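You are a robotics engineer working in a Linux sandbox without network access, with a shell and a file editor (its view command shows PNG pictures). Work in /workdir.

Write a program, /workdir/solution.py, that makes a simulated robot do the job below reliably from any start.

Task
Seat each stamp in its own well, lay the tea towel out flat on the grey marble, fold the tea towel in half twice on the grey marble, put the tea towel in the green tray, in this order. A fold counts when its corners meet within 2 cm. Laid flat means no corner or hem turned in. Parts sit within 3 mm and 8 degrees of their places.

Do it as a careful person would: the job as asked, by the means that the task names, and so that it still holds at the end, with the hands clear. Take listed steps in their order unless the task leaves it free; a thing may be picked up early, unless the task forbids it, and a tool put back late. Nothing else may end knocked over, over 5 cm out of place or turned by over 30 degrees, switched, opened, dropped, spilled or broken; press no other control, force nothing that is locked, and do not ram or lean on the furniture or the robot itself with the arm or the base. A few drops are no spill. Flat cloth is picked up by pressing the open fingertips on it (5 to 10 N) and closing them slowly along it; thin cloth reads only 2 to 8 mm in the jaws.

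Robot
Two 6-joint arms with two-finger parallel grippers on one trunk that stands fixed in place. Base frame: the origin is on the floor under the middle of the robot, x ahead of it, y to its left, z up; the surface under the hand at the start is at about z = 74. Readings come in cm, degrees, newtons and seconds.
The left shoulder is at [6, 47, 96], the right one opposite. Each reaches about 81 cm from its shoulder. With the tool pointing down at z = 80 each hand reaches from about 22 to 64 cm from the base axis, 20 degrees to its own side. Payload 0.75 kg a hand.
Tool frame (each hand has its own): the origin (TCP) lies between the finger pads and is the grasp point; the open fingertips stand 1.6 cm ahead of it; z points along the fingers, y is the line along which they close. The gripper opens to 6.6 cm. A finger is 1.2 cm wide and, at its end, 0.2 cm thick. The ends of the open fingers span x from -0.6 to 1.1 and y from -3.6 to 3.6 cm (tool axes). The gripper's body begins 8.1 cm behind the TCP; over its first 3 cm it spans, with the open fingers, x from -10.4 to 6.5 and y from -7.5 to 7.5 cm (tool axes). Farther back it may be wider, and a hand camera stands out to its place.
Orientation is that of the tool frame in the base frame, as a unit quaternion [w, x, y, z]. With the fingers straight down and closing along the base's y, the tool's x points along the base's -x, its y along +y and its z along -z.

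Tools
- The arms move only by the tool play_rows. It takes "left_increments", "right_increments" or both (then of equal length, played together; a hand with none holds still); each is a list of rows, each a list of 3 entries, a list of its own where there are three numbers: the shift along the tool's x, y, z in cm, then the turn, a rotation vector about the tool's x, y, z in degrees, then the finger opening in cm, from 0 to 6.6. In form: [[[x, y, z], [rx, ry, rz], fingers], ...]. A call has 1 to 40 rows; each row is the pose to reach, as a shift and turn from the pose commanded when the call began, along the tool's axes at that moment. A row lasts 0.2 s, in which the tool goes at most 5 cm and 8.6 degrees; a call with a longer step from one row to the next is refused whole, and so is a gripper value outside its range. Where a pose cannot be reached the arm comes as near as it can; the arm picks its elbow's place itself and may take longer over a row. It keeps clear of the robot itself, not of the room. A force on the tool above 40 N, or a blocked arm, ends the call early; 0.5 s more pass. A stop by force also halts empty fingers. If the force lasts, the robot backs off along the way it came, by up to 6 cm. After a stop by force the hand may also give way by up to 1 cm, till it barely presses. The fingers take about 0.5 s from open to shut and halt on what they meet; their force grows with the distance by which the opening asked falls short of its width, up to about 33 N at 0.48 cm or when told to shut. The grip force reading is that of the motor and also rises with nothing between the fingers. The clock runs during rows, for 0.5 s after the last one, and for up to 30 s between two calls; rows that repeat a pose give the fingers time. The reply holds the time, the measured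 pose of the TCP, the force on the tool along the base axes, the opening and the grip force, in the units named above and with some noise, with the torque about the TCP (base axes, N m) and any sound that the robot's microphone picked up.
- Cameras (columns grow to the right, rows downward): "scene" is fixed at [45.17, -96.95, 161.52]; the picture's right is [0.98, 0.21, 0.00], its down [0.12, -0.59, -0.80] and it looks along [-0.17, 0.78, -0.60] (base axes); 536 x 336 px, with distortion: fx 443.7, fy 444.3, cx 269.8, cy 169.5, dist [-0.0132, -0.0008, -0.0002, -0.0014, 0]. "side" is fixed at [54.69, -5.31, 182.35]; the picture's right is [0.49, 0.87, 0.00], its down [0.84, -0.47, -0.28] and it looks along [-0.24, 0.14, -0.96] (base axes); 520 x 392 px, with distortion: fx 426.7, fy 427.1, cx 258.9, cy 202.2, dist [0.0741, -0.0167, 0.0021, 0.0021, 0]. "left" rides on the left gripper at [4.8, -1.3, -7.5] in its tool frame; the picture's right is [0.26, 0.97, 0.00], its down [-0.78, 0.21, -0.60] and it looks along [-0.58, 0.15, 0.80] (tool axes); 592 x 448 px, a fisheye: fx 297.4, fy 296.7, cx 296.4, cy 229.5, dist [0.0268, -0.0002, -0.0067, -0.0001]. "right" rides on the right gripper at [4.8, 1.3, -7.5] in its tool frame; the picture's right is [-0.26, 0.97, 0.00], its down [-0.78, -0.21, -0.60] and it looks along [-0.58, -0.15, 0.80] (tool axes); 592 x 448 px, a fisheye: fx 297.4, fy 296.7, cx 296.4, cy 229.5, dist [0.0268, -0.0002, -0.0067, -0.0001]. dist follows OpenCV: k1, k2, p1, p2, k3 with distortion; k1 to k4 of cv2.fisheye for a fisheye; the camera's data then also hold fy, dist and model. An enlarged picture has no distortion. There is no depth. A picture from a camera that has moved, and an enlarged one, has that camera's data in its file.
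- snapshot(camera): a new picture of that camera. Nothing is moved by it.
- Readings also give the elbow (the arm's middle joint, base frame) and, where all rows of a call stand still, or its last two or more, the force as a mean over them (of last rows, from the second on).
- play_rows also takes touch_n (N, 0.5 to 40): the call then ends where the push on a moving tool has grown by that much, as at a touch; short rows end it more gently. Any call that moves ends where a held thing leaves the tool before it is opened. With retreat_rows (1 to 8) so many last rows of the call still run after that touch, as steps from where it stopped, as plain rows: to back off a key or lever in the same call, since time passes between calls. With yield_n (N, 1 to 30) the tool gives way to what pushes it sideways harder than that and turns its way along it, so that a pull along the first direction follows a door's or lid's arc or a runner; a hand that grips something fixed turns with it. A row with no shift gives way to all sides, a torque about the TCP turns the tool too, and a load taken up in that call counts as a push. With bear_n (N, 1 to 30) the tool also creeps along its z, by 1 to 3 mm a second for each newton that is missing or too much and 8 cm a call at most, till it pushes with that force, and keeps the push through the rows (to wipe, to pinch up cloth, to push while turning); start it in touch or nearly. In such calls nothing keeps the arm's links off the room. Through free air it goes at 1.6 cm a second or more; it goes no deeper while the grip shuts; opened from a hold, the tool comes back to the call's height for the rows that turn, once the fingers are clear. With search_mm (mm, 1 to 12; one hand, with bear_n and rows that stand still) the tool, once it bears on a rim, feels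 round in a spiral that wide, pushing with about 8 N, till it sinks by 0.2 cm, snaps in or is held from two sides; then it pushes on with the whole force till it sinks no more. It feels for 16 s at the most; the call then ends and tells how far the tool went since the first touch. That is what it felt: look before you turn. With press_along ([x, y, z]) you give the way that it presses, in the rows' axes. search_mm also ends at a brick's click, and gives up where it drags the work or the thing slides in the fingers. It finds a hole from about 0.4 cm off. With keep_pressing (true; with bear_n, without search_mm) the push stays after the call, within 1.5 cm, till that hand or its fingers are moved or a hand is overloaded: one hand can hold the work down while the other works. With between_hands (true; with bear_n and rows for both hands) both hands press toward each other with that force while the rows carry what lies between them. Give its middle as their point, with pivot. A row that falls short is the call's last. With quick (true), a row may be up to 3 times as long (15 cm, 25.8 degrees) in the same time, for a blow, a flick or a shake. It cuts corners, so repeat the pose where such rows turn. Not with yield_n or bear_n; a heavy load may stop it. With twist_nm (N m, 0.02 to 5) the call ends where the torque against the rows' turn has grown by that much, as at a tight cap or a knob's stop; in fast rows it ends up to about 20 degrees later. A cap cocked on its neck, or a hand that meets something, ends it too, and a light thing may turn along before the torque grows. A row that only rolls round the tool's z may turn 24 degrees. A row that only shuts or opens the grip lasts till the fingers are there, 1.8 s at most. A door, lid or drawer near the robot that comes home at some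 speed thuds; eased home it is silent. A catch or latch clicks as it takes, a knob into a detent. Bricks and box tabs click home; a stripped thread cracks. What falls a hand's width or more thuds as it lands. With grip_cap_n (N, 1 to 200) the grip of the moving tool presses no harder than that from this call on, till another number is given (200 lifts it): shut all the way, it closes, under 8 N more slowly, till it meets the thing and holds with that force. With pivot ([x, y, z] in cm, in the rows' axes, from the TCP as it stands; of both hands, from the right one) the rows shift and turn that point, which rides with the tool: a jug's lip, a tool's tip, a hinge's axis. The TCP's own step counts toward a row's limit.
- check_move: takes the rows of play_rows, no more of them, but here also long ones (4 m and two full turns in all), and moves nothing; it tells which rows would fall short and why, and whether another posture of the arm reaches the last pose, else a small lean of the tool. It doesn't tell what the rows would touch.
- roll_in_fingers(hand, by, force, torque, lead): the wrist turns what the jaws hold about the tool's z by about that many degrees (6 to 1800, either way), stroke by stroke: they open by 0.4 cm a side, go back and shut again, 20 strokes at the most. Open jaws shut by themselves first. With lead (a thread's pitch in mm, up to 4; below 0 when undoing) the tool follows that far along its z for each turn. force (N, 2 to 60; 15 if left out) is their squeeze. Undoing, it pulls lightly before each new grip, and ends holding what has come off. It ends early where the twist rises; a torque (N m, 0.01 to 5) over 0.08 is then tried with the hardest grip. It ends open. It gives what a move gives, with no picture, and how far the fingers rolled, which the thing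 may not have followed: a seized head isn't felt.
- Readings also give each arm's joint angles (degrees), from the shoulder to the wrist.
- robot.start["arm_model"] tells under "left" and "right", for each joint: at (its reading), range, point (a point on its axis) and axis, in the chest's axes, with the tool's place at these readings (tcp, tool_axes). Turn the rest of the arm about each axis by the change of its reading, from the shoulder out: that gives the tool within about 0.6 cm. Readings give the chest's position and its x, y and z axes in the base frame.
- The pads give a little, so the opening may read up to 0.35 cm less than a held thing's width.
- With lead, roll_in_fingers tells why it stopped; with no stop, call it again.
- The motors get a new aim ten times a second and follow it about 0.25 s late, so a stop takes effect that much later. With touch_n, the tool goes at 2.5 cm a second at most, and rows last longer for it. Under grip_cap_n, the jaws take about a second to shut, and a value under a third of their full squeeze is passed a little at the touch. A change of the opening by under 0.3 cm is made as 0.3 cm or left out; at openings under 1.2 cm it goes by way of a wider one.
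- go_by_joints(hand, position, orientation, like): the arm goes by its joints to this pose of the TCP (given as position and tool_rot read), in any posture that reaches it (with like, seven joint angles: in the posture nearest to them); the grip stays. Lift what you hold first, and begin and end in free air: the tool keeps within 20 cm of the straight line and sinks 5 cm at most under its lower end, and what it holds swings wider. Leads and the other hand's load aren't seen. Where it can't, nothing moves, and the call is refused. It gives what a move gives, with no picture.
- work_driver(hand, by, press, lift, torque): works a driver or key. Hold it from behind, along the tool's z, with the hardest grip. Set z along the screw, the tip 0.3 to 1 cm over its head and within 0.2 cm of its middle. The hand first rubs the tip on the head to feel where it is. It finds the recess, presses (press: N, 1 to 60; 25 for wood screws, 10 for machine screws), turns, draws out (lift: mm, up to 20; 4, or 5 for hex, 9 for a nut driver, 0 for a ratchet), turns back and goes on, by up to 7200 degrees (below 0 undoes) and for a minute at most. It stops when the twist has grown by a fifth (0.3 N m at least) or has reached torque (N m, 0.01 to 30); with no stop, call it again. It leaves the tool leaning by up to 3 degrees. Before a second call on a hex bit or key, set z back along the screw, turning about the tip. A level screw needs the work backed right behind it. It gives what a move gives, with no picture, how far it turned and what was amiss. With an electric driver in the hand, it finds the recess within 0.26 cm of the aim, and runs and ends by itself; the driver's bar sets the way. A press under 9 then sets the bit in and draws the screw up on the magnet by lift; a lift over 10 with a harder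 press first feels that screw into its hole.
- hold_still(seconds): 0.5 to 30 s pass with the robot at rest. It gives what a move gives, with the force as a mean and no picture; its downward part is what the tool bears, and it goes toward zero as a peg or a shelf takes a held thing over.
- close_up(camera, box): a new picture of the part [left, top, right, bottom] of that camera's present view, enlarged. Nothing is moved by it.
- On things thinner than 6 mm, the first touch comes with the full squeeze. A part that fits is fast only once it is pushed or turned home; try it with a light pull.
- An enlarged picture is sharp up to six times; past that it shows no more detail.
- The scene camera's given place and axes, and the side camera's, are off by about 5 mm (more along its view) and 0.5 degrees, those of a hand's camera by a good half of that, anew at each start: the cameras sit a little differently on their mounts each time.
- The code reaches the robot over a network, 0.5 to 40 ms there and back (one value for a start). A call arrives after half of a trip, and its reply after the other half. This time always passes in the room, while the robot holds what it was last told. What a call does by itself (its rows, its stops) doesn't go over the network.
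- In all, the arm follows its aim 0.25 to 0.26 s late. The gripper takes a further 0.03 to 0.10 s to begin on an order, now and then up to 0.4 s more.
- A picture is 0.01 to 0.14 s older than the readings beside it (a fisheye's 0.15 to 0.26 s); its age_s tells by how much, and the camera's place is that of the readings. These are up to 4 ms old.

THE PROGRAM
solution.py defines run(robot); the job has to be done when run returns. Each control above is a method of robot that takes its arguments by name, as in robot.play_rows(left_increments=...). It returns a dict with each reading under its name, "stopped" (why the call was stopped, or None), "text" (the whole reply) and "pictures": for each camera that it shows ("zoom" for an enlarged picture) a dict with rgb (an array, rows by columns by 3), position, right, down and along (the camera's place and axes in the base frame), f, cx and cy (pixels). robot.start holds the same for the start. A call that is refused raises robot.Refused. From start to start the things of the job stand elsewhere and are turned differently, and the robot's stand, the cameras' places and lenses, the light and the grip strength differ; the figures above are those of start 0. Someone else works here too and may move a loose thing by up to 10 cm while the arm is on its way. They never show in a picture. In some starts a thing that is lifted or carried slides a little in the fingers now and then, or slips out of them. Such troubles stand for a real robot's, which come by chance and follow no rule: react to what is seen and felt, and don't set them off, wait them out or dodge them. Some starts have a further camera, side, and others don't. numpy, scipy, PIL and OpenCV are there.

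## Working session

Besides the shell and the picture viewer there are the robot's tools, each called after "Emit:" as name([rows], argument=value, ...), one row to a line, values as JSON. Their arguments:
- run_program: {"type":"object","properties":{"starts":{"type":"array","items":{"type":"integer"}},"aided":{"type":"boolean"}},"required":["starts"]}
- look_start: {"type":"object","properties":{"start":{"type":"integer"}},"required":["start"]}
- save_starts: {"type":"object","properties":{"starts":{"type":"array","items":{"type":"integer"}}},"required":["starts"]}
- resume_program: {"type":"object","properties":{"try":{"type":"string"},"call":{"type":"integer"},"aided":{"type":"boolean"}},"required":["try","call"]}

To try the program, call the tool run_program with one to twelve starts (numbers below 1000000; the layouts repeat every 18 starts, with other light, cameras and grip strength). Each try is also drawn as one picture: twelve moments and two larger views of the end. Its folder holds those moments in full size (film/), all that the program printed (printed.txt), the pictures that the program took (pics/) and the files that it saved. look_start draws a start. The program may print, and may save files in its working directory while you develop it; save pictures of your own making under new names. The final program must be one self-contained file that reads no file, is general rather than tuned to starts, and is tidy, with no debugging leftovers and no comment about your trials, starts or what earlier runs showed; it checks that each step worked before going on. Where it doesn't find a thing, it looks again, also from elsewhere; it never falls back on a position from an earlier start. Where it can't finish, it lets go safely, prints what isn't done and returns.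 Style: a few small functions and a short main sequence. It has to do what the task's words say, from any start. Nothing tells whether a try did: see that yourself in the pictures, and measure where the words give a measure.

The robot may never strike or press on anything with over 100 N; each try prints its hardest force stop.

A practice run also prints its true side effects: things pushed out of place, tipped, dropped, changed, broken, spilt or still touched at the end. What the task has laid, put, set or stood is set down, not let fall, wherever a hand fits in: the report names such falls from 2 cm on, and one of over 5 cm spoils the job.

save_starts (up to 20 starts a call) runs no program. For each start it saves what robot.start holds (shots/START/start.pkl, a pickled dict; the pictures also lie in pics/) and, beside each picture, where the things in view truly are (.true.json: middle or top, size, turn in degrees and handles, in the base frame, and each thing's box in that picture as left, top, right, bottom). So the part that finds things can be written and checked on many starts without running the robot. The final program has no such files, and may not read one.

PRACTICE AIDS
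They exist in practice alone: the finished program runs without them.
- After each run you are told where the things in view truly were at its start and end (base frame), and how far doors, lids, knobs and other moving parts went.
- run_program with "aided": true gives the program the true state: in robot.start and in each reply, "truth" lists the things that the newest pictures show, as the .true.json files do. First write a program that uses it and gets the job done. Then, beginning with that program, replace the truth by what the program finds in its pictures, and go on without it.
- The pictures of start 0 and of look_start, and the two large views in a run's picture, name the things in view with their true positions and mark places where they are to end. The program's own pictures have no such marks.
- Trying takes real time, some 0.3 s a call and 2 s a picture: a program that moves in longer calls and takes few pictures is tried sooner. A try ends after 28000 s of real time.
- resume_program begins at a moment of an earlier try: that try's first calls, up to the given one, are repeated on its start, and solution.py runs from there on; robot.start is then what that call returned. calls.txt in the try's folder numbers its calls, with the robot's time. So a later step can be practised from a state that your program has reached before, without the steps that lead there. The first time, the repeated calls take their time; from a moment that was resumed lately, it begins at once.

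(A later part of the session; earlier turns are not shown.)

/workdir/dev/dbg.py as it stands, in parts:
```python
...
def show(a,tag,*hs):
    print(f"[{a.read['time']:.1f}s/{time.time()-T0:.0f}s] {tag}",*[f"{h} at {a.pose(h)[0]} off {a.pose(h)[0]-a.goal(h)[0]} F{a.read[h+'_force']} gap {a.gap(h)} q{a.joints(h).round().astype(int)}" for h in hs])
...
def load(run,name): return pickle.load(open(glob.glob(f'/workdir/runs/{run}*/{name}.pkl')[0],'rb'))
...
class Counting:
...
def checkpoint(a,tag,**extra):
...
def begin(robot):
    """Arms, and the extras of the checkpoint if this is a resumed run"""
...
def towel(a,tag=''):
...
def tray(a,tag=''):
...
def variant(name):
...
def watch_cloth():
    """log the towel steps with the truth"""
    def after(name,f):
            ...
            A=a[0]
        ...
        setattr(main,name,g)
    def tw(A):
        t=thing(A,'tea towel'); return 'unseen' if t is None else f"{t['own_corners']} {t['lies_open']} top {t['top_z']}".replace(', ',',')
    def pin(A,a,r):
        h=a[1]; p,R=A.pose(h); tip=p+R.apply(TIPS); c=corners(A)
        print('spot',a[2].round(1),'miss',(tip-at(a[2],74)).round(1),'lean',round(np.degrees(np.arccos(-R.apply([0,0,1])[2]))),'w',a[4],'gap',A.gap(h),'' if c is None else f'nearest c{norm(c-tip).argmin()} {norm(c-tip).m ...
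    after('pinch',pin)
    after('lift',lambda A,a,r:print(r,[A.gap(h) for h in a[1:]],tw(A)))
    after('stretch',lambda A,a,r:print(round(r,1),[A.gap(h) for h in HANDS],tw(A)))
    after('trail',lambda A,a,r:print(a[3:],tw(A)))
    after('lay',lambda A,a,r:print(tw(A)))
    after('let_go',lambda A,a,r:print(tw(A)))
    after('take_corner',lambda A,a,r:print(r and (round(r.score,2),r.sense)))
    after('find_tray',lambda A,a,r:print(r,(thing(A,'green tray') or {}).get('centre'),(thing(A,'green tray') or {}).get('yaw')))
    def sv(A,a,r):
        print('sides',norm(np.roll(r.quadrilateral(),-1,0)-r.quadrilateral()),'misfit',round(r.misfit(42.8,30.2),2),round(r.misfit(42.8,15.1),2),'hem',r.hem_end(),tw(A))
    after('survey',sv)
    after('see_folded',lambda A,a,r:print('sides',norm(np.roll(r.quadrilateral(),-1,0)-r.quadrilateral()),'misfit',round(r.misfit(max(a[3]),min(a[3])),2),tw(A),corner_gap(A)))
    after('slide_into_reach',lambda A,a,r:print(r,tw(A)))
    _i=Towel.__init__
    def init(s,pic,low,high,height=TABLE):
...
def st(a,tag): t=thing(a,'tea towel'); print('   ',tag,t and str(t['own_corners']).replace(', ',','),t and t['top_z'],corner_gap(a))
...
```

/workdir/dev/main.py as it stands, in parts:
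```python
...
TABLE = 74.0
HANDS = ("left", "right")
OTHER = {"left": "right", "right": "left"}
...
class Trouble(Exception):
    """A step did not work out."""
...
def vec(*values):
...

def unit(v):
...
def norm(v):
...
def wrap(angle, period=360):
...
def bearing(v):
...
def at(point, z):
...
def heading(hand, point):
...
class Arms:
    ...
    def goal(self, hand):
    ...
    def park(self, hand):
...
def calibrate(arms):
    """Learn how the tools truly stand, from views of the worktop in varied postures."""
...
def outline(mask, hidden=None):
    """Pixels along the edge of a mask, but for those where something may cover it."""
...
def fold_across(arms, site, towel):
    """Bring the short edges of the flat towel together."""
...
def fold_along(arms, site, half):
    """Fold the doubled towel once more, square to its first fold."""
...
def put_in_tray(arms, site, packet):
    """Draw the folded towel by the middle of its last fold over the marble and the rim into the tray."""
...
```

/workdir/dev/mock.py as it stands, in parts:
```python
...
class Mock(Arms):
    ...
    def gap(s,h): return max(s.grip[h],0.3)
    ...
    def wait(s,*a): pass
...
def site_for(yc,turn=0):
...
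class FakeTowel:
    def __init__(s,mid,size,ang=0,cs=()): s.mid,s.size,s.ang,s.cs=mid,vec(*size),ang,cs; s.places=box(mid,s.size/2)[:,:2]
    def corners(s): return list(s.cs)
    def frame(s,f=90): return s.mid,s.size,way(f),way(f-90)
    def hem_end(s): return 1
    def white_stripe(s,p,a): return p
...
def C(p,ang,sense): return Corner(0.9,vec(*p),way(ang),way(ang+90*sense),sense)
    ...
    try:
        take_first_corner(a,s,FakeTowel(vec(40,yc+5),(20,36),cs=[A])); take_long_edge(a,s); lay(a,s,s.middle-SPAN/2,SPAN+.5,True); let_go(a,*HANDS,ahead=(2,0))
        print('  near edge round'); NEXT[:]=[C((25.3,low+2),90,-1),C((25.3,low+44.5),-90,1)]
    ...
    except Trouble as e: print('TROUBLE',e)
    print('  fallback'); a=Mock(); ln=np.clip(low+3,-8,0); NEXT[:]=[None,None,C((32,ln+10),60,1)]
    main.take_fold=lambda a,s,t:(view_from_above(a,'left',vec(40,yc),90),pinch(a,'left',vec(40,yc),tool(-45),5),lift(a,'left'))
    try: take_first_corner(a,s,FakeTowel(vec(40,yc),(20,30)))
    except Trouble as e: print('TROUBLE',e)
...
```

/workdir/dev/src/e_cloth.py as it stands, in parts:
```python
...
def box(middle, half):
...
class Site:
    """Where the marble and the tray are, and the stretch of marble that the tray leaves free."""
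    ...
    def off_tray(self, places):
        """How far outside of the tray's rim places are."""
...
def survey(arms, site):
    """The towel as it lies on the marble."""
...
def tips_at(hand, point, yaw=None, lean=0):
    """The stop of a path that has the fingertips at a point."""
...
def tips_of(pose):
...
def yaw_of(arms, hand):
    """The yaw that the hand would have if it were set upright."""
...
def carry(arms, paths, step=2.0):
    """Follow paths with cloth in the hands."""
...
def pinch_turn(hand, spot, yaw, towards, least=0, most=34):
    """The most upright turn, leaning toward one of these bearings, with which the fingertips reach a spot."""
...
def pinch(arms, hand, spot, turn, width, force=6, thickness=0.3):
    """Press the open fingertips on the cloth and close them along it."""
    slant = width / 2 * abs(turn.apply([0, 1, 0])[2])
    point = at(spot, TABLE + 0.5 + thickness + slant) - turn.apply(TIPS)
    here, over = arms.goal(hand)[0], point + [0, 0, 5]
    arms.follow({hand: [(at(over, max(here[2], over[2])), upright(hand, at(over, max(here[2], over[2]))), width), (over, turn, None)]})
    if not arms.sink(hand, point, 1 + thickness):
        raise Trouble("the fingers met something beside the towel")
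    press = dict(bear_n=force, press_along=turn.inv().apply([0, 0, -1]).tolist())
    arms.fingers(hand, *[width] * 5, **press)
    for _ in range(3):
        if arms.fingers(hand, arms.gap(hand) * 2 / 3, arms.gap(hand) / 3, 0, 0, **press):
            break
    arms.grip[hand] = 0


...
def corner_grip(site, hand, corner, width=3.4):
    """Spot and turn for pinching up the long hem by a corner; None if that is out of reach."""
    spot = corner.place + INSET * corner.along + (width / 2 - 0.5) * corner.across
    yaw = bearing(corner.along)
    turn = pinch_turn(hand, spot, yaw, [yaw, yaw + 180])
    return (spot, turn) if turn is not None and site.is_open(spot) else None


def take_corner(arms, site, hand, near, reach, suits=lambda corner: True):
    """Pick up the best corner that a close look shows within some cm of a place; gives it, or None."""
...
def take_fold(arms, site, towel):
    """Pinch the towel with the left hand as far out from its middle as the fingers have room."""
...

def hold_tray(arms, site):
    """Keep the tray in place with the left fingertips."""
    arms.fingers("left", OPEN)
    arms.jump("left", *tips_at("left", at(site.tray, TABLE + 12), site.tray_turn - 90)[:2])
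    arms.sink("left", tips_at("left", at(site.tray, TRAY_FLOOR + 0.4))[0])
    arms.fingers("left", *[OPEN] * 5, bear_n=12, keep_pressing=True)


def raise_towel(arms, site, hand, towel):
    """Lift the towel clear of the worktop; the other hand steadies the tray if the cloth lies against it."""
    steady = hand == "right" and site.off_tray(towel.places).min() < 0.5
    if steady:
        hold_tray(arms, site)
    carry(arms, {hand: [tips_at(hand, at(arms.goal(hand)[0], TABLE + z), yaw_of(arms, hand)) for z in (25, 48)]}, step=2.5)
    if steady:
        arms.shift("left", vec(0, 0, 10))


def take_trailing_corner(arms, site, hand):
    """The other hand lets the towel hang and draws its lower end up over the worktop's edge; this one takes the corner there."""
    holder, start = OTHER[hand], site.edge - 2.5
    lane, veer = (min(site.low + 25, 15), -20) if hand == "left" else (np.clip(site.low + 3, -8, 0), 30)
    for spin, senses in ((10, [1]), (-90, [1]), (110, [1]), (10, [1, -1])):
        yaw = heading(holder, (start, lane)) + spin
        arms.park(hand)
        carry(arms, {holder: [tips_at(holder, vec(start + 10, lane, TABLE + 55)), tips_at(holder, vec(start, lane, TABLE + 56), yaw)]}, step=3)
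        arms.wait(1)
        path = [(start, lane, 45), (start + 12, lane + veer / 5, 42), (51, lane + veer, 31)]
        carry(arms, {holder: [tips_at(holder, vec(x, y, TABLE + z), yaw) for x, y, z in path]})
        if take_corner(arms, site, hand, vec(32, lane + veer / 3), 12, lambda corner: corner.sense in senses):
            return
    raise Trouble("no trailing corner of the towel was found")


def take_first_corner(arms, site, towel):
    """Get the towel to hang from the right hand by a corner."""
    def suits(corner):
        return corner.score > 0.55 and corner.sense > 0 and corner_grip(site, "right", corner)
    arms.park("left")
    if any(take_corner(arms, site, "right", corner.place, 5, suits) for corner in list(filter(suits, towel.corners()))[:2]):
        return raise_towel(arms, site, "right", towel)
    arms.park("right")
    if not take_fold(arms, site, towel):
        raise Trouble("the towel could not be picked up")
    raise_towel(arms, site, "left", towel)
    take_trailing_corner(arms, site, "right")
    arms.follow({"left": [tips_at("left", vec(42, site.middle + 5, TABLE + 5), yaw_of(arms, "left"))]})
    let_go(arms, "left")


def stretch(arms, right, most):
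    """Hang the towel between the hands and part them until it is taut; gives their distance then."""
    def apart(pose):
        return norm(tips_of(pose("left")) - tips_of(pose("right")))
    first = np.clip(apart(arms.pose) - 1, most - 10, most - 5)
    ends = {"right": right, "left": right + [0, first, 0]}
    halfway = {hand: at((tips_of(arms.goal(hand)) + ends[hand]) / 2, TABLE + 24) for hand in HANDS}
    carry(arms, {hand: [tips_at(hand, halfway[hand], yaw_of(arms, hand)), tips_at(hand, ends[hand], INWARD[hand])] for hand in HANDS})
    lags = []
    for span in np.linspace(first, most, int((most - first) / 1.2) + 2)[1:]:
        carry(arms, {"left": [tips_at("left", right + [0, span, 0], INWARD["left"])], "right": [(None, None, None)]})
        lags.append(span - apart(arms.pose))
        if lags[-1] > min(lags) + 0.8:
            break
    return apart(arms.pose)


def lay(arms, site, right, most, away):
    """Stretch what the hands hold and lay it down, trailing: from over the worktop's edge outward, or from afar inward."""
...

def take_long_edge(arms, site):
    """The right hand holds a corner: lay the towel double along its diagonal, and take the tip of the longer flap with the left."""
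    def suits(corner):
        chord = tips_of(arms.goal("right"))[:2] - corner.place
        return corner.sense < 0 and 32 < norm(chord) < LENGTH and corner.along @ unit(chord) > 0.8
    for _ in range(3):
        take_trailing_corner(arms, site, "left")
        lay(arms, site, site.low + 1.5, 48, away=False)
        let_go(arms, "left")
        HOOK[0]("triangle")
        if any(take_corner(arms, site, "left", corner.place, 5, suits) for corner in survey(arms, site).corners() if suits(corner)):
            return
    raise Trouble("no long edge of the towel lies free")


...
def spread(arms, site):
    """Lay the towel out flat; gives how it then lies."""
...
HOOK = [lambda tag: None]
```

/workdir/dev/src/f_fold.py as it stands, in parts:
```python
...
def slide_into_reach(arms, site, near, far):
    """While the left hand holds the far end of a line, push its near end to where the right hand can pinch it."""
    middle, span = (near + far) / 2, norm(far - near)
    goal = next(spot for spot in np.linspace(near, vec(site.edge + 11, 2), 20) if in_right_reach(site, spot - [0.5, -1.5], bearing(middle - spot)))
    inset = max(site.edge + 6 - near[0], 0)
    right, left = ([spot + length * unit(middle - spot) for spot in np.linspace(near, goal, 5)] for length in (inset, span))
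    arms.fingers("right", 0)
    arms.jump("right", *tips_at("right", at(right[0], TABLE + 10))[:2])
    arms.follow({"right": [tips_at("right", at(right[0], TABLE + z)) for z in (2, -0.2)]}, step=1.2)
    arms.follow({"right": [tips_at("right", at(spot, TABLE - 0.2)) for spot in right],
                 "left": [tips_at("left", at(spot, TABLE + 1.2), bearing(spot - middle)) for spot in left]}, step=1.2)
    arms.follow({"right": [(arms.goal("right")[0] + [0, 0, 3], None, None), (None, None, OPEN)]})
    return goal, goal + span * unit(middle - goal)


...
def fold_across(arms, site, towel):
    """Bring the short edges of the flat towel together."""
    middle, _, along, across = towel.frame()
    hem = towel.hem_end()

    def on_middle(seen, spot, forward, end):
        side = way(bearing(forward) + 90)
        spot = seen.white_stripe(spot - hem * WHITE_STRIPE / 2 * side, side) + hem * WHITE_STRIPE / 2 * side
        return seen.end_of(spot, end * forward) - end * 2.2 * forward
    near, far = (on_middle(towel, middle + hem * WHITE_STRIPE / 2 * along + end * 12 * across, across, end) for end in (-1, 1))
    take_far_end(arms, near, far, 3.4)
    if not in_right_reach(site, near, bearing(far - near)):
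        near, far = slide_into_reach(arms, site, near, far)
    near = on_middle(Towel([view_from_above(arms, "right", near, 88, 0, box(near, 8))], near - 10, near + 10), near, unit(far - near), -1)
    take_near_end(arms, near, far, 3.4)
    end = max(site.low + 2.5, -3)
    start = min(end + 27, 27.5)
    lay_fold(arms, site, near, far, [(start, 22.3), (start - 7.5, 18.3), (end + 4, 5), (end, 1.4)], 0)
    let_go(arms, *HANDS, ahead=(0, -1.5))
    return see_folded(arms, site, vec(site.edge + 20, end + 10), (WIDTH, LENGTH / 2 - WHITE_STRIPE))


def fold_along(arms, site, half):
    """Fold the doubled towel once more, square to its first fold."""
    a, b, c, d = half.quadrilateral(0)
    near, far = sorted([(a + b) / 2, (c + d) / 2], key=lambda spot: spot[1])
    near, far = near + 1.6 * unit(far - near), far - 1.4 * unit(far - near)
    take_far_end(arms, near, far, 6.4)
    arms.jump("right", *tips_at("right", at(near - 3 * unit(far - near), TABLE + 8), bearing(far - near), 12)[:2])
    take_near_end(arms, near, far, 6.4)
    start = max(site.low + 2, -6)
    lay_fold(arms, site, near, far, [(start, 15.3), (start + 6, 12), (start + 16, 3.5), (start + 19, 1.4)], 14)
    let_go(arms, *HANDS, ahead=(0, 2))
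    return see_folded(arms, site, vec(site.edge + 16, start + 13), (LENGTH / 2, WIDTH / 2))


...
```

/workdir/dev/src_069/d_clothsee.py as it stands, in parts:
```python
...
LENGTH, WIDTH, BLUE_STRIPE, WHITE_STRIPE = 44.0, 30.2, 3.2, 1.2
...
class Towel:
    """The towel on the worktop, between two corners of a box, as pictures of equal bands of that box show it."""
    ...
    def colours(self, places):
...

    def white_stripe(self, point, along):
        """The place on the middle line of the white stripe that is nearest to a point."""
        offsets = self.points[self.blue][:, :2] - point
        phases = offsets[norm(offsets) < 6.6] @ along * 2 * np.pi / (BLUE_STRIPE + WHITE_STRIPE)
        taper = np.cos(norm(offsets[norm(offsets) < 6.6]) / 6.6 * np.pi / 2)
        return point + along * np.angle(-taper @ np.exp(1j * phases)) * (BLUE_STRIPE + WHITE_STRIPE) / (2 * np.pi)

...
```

```bash
cd /workdir; python3 - <<'E'
p='dev/src/e_cloth.py'; s=open(p).read()
i=s.index('def take_trailing_corner('); j=s.index('def stretch(')
s=s[:i]+'''def take_trailing_corner(arms, site, hand):
    """The other hand lets the towel hang and draws its lower end up over the worktop's edge; this one takes the corner there."""
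    holder, start = OTHER[hand], site.edge - 2.5
    if holder == "right":
        lane, veer, spins = min(site.low + 16, 12), -20, (-70, 20, -155, -70)
    else:
        lane, veer, spins = np.clip(site.low + 3, -8, -2), 28, (135, 45, -60, 135)
    for spin, senses in zip(spins, ([1], [1], [1], [1, -1])):
        yaw = heading(holder, (start, lane)) + spin
        arms.park(hand)
        carry(arms, {holder: [tips_at(holder, vec(start + 10, lane, TABLE + 52), heading(holder, (start, lane))),
                              tips_at(holder, vec(start, lane, TABLE + 54), yaw)]}, step=3)
        arms.wait(1)
        path = [(start, lane, 45), (start + 12, lane + veer / 5, 42), (50, lane + veer, 31)]
        carry(arms, {holder: [tips_at(holder, vec(x, y, TABLE + z), yaw) for x, y, z in path]})
        if take_corner(arms, site, hand, vec(31, lane + veer / 3), 12, lambda corner: corner.sense in senses):
            return
    raise Trouble("no trailing corner of the towel was found")


def take_first_corner(arms, site, towel):
    """Get the towel to hang from one hand, by a corner if it shows one; gives that hand."""
    for hand in FIRST:
        def suits(corner):
            return corner.score > 0.55 and corner.sense > 0 and corner_grip(site, hand, corner)
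        for corner in sorted(filter(suits, towel.corners()), key=lambda corner: -corner.score - towel.white_hem(corner))[:2]:
            arms.park(OTHER[hand])
            if take_corner(arms, site, hand, corner.place, 5, suits):
                return hand
    arms.park("right")
    if not take_fold(arms, site, towel):
        raise Trouble("the towel could not be picked up")
    return "left"


FIRST = ["right", "left"]


'''+s[j:]
s=s.replace("first = np.clip(apart(arms.pose) - 1, most - 10, most - 5)","first = np.clip(apart(arms.pose) - 1, 26, most - 5)")
s=s.replace("for span in np.linspace(first, most, int((most - first) / 1.2) + 2)[1:]:","for span in np.linspace(first, most, int((most - first) / 1.4) + 2)[1:]:")
s=s.replace('''def take_long_edge(arms, site):
    """The right hand holds a corner: lay the towel double along its diagonal, and take the tip of the longer flap with the left."""''','''def take_long_edge(arms, site, towel):
    """Lay the heap down double along a diagonal; the right hand keeps its corner, and the left takes the tip of the upper flap."""''')
s=s.replace('''    for _ in range(3):
        take_trailing_corner(arms, site, "left")
        lay(''','''    holder = take_first_corner(arms, site, towel)
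    raise_towel(arms, site, holder, towel)
    for hand in (OTHER[holder], "left", "left"):
        take_trailing_corner(arms, site, hand)
        lay(''')
s=s.replace('''                take_first_corner(arms, site, towel)
                take_long_edge(arms, site)''','''                take_long_edge(arms, site, towel)''')
s=s.replace("turn = pinch_turn(hand, spot, yaw, [yaw, yaw + 180])","turn = pinch_turn(hand, spot, yaw, [yaw, yaw + 180], most=38)")
s=s.replace("yaw_of(arms, hand)) for z in (25, 48)]}","yaw_of(arms, hand)) for z in (15, 35)]}")
s=s.replace('''    carry(arms, {hand: [tips_at(hand, at(arms.goal(hand)[0], TABLE + z), yaw_of(arms, hand)) for z in (15, 35)]}, step=2.5)
    if steady:''','''    carry(arms, {hand: [tips_at(hand, at(arms.goal(hand)[0], TABLE + z), yaw_of(arms, hand)) for z in (20, 42)]}, step=2.5)
    if steady:''')
open(p,'w').write(s)

p='dev/src/d_clothsee.py'; s=open(p).read()
s=s.replace('''    def white_stripe(self''','''    def white_hem(self, corner):
        """From 0 to 1, how much more the cloth's end by a corner looks like a white stripe than like what lies beyond."""
        line = corner.place + np.outer(np.arange(0.5, 3, 0.2), corner.across)[:, None]
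        hem, stripe, beyond = (self.colours(line + np.outer(start + vec(0.4, 0.6, 0.8), corner.along)).mean((0, 1))
                               for start in (-WHITE_STRIPE, BLUE_STRIPE, -3))
        return norm(hem - beyond) / (norm(hem - beyond) + norm(hem - stripe) + 1e-6)

    def white_stripe(self''')
open(p,'w').write(s)

p='dev/src/f_fold.py'; s=open(p).read()
s=s.replace("start = min(end + 27, 27.5)","start = min(end + 27, 26.5)").replace("start = max(site.low + 2, -6)","start = max(site.low + 2, -3)")
s=s.replace('''    inset = max(site.edge + 6 - near[0], 0)
    right, left = ([spot + length * unit(middle - spot) for spot in np.linspace(near, goal, 5)] for length in (inset, span))''','''    aside = vec(max(site.edge + 6.5 - near[0], 0), min(18 - near[1], 0))
    right = np.linspace(near, goal, 5) + aside
    left = [spot + span * unit(middle - spot) for spot in np.linspace(near, goal, 5)]''')
open(p,'w').write(s)
p='dev/mock.py'; s=open(p).read()
s=s.replace("take_first_corner(a,s,FakeTowel(vec(40,yc+5),(20,36),cs=[A])); take_long_edge(a,s);","take_long_edge(a,s,FakeTowel(vec(40,yc+5),(20,36),cs=[A]));")
s=s.replace("NEXT[:]=[None,None,C((32,ln+10),60,1)]","NEXT[:]=[None,None,C((32,ln+10),60,1),B]").replace("try: take_first_corner(a,s,FakeTowel(vec(40,yc),(20,30)))","try: take_long_edge(a,s,FakeTowel(vec(40,yc),(20,30)))")
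s=s.replace("    def hem_end(s)","    def white_hem(s,c): return 1\n    def hem_end(s)").replace("lean>50","lean>78")
open(p,'w').write(s)
E
python3 dev/build.py; python3 dev/mock.py; python3 - <<'E'
import sys; sys.path.insert(0,'/workdir/dev')
from dbg import *
from mock import site_for
for s in (0,1,3,4,5,8,9,13):
    d=pickle.load(open(f'/workdir/runs/052_start{s}/dbg/001.pkl','rb')); c=np.array(d['towel']['own_corners']); T=Towel(d['pic'],d['low'],d['high'],d['height']); S=site_for({1:25,8:5}.get(s,15))
    print(s,[(f'c{norm(c[:,:2]-k.place).argmin()}@{norm(c[:,:2]-k.place).min():.1f}',round(k.score,2),k.sense,round(float(T.white_hem(k)),2),k.place.round().tolist(),round(bearing(k.along)),''.join(h[0] for h in HANDS if corner_grip(S,h,k))) for k in T.corners() if k.score>0.5])
E
```

```text
yc 15
  near edge round
  far edge round
  fallback
  folds
   NEAR ['send', 'lay_fold'] 17.4
   NEAR ['send', 'let_go'] 18.2
  ok [40.  7.] [36. 10.]
yc 25
   LIMIT ['send', 'pinch'] right joint 3 0.6 [33.8  7.7 86.1]
  near edge round
   KEEPOUT ['send', 'sink'] left 0.5 [26.5 43.  79.8]
   KEEPOUT ['send', 'sink'] left 0.5 [26.5 43.  78.1]
   KEEPOUT ['send', 'sink'] left 0.5 [26.5 43.  78.1]
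   KEEPOUT ['send', 'fingers'] left 0.5 [26.5 43.  76.5]
   KEEPOUT ['send', 'fingers'] left 0.5 [26.5 43.  76.5]
   KEEPOUT ['send', 'lift'] left 0.5 [26.5 43.  79.5]
   KEEPOUT ['send', 'stretch'] left 0.5 [26.5 43.  79.5]
   KEEPOUT ['send', 'let_go'] left 1.0 [26.  43.4 78.4]
   KEEPOUT ['send', 'let_go'] left 1.0 [26.  43.4 78.4]
  far edge round
   NOGRIP right [55.5  2. ] False
TROUBLE x
  fallback
  folds
   NEAR ['send', 'lay_fold'] 17.4
  ok [40.  12.5] [36. 15.]
yc 5
  near edge round
  far edge round
  fallback
  folds
   NEAR ['send', 'lay_fold'] 17.4
   NEAR ['send', 'let_go'] 18.2
  ok [40.  7.] [36. 10.]
0 [('c0@1.7', np.float64(0.67), 1, 0.74, [41.0, 11.0], 30, 'l'), ('c2@4.1', np.float64(0.65), 1, 0.22, [34.0, 39.0], -108, '')]
1 [('c0@1.3', np.float64(0.78), 1, 0.58, [42.0, 17.0], 36, 'l'), ('c2@3.6', np.float64(0.64), -1, 0.43, [34.0, 45.0], -36, 'l')]
3 [('c0@1.7', np.float64(0.74), 1, 0.76, [42.0, 3.0], 36, 'lr'), ('c2@2.8', np.float64(0.58), 1, 0.04, [33.0, 29.0], -108, 'l')]
4 [('c2@2.3', np.float64(0.81), 1, 0.99, [34.0, 28.0], -126, 'l'), ('c2@4.7', np.float64(0.57), -1, 0.35, [30.0, 22.0], 48, 'l'), ('c0@1.5', np.float64(0.52), 1, 0.55, [42.0, 1.0], 36, 'lr')]
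5 [('c0@1.5', np.float64(0.82), 1, 0.99, [43.0, 1.0], 42, 'lr'), ('c2@2.6', np.float64(0.53), 1, 0.48, [34.0, 28.0], -132, 'l')]
8 [('c2@4.1', np.float64(0.74), 1, 0.28, [30.0, 20.0], -108, 'l'), ('c0@2.3', np.float64(0.69), -1, 0.18, [40.0, -7.0], 144, 'lr'), ('c1@10.2', np.float64(0.56), -1, 0.54, [43.0, 15.0], -90, 'l')]
9 [('c0@1.5', np.float64(0.53), 1, 0.61, [40.0, 9.0], 30, 'lr')]
13 [('c2@2.9', np.float64(0.87), 1, 0.57, [37.0, 31.0], -132, 'l'), ('c0@1.0', np.float64(0.67), 1, 0.84, [41.0, 3.0], 24, 'lr')]
```

```bash
cd /workdir; python3 - <<'E'
p='dev/src/e_cloth.py'; s=open(p).read()
i=s.index('def hold_tray('); j=s.index('def take_trailing_corner(')
s=s[:i]+'''def raise_towel(arms, site, hand, towel):
    """Lift the towel; where it lies against the tray, it is drawn straight up from there, so that the tray stays."""
    clear = site.off_tray(towel.places)
    spot, top = (towel.places[clear < 0.5].mean(0) + [0, 2], 54) if clear.min() < 0.5 else (arms.goal(hand)[0], 40)
    carry(arms, {hand: [tips_at(hand, at(spot, TABLE + z), yaw_of(arms, hand)) for z in (22, top)]})


'''+s[j:]
i=s.index('def take_first_corner('); j=s.index('FIRST = [')
s=s[:i]+'''def take_first_corner(arms, site, towel):
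    """Pick the towel up, by a corner if it shows one, and best far from the tray; gives the hand that has it."""
    def suits(corner):
        return corner.score > 0.55 and corner.sense > 0
    places = [towel.outline[site.off_tray(towel.outline).argmax()]] + [corner.place for corner in towel.corners() if suits(corner)]
    for place, hand in itertools.product(places[:3], FIRST):
        arms.park(OTHER[hand])
        if take_corner(arms, site, hand, place, 7, suits):
            return hand
    arms.park("right")
    if not take_fold(arms, site, towel):
        raise Trouble("the towel could not be picked up")
    return "left"


'''+s[j:]
s=s.replace('''        if take_corner(arms, site, hand, vec(31, lane + veer / 3), 12, lambda corner: corner.sense in senses):
            return''','''
        def suits(corner):
            toward = unit(tips_of(arms.goal(holder))[:2] - corner.place)
            return not choosy or (corner.sense > 0 and corner.score > 0.6 and 8 < wrap(bearing(toward) - bearing(corner.along)) < 75)
        if take_corner(arms, site, hand, vec(31, lane + veer / 3), 12, suits):
            return''')
s=s.replace("for spin, senses in zip(spins, ([1], [1], [1], [1, -1])):","for spin, choosy in zip(spins, (True, True, True, False)):")
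open(p,'w').write(s)
p='dev/src/d_clothsee.py'; s=open(p).read()
i=s.index("    def white_hem("); j=s.index("    def white_stripe(")
open(p,'w').write(s[:i]+s[j:])
p='dev/mock.py'; s=open(p).read()
s=s.replace("s.places=box(mid,s.size/2)[:,:2]","s.places=s.outline=box(mid,s.size/2)[:,:2]").replace("NEXT[:]=[None,None,C((32,ln+10),60,1),B]","NEXT[:]=[None,None,None,None,C((32,ln+10),20,1),B]")
open(p,'w').write(s)
p='dev/dbg.py'; s=open(p).read()
s=s.replace("    after('trail',lambda A,a,r:print(a[3:],tw(A)))\n","    after('raise_towel',lambda A,a,r:print(tw(A)))\n")
s=s.replace("print(r and (round(r.score,2),r.sense))","print(r and (round(r.score,2),r.sense,round(bearing(r.along))))")
s=s.replace("print(round(r,1),[A.gap(h) for h in HANDS],tw(A))","print(round(r,1),[A.gap(h) for h in HANDS],tw(A))")
open(p,'w').write(s)
E
python3 dev/build.py; python3 dev/mock.py
cat > solution.py <<'E'
import sys; sys.path.insert(0,'/workdir/dev')
from dbg import *
def run(robot):
    a,cp=begin(robot); watch_cloth(); v=variant('r070')
    def hook(tag):
        if tag=='triangle': return
        show(a,tag,'left'); st(a,tag)
    main.HOOK[0]=hook
    try:
        main.calibrate(a); site=main.Site(a); print('site',site.marble,site.tray)
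        T=survey(a,site); tip=T.outline[:,1].min()
        main.FIRST[:]=['right','left'] if (tip<3 and site.low<-5 and v%2==0) else ['left','right']; print('FIRST',main.FIRST)
        towel=main.spread(a,site); checkpoint(a,'flat',site=site,seen=towel)
        half=main.fold_across(a,site,towel); checkpoint(a,'half',site=site,seen=half)
        packet=main.fold_along(a,site,half); checkpoint(a,'packet',site=site,seen=packet)
        main.put_in_tray(a,site,packet); st(a,'end'); tray(a)
    except (Trouble,robot.Refused) as e:
        print('FAILED',repr(e))
    except Exception:
        import traceback; print(traceback.format_exc())
E
```

```text
yc 15
   LIMIT ['send', 'raise_towel'] right joint 3 -26.0 [41.8  5.3 81.1]
   LIMIT ['send', 'take_trailing_corner'] right joint 3 -26.0 [ 25.2   1.9 106.1]
  near edge round
  far edge round
  fallback
  folds
   NEAR ['send', 'lay_fold'] 17.4
   NEAR ['send', 'let_go'] 18.2
  ok [40.  7.] [36. 10.]
yc 25
   NOGRIP right [42.5 11. ] False
TROUBLE x
  fallback
  folds
   NEAR ['send', 'lay_fold'] 17.4
  ok [40.  12.5] [36. 15.]
yc 5
   LIMIT ['send', 'raise_towel'] right joint 3 -26.0 [41.9  1.2 83.7]
   LIMIT ['send', 'take_trailing_corner'] right joint 3 -26.0 [ 26.7  -0.3 108.5]
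  near edge round
  far edge round
  fallback
  folds
   NEAR ['send', 'lay_fold'] 17.4
   NEAR ['send', 'let_go'] 18.2
  ok [40.  7.] [36. 10.]
```

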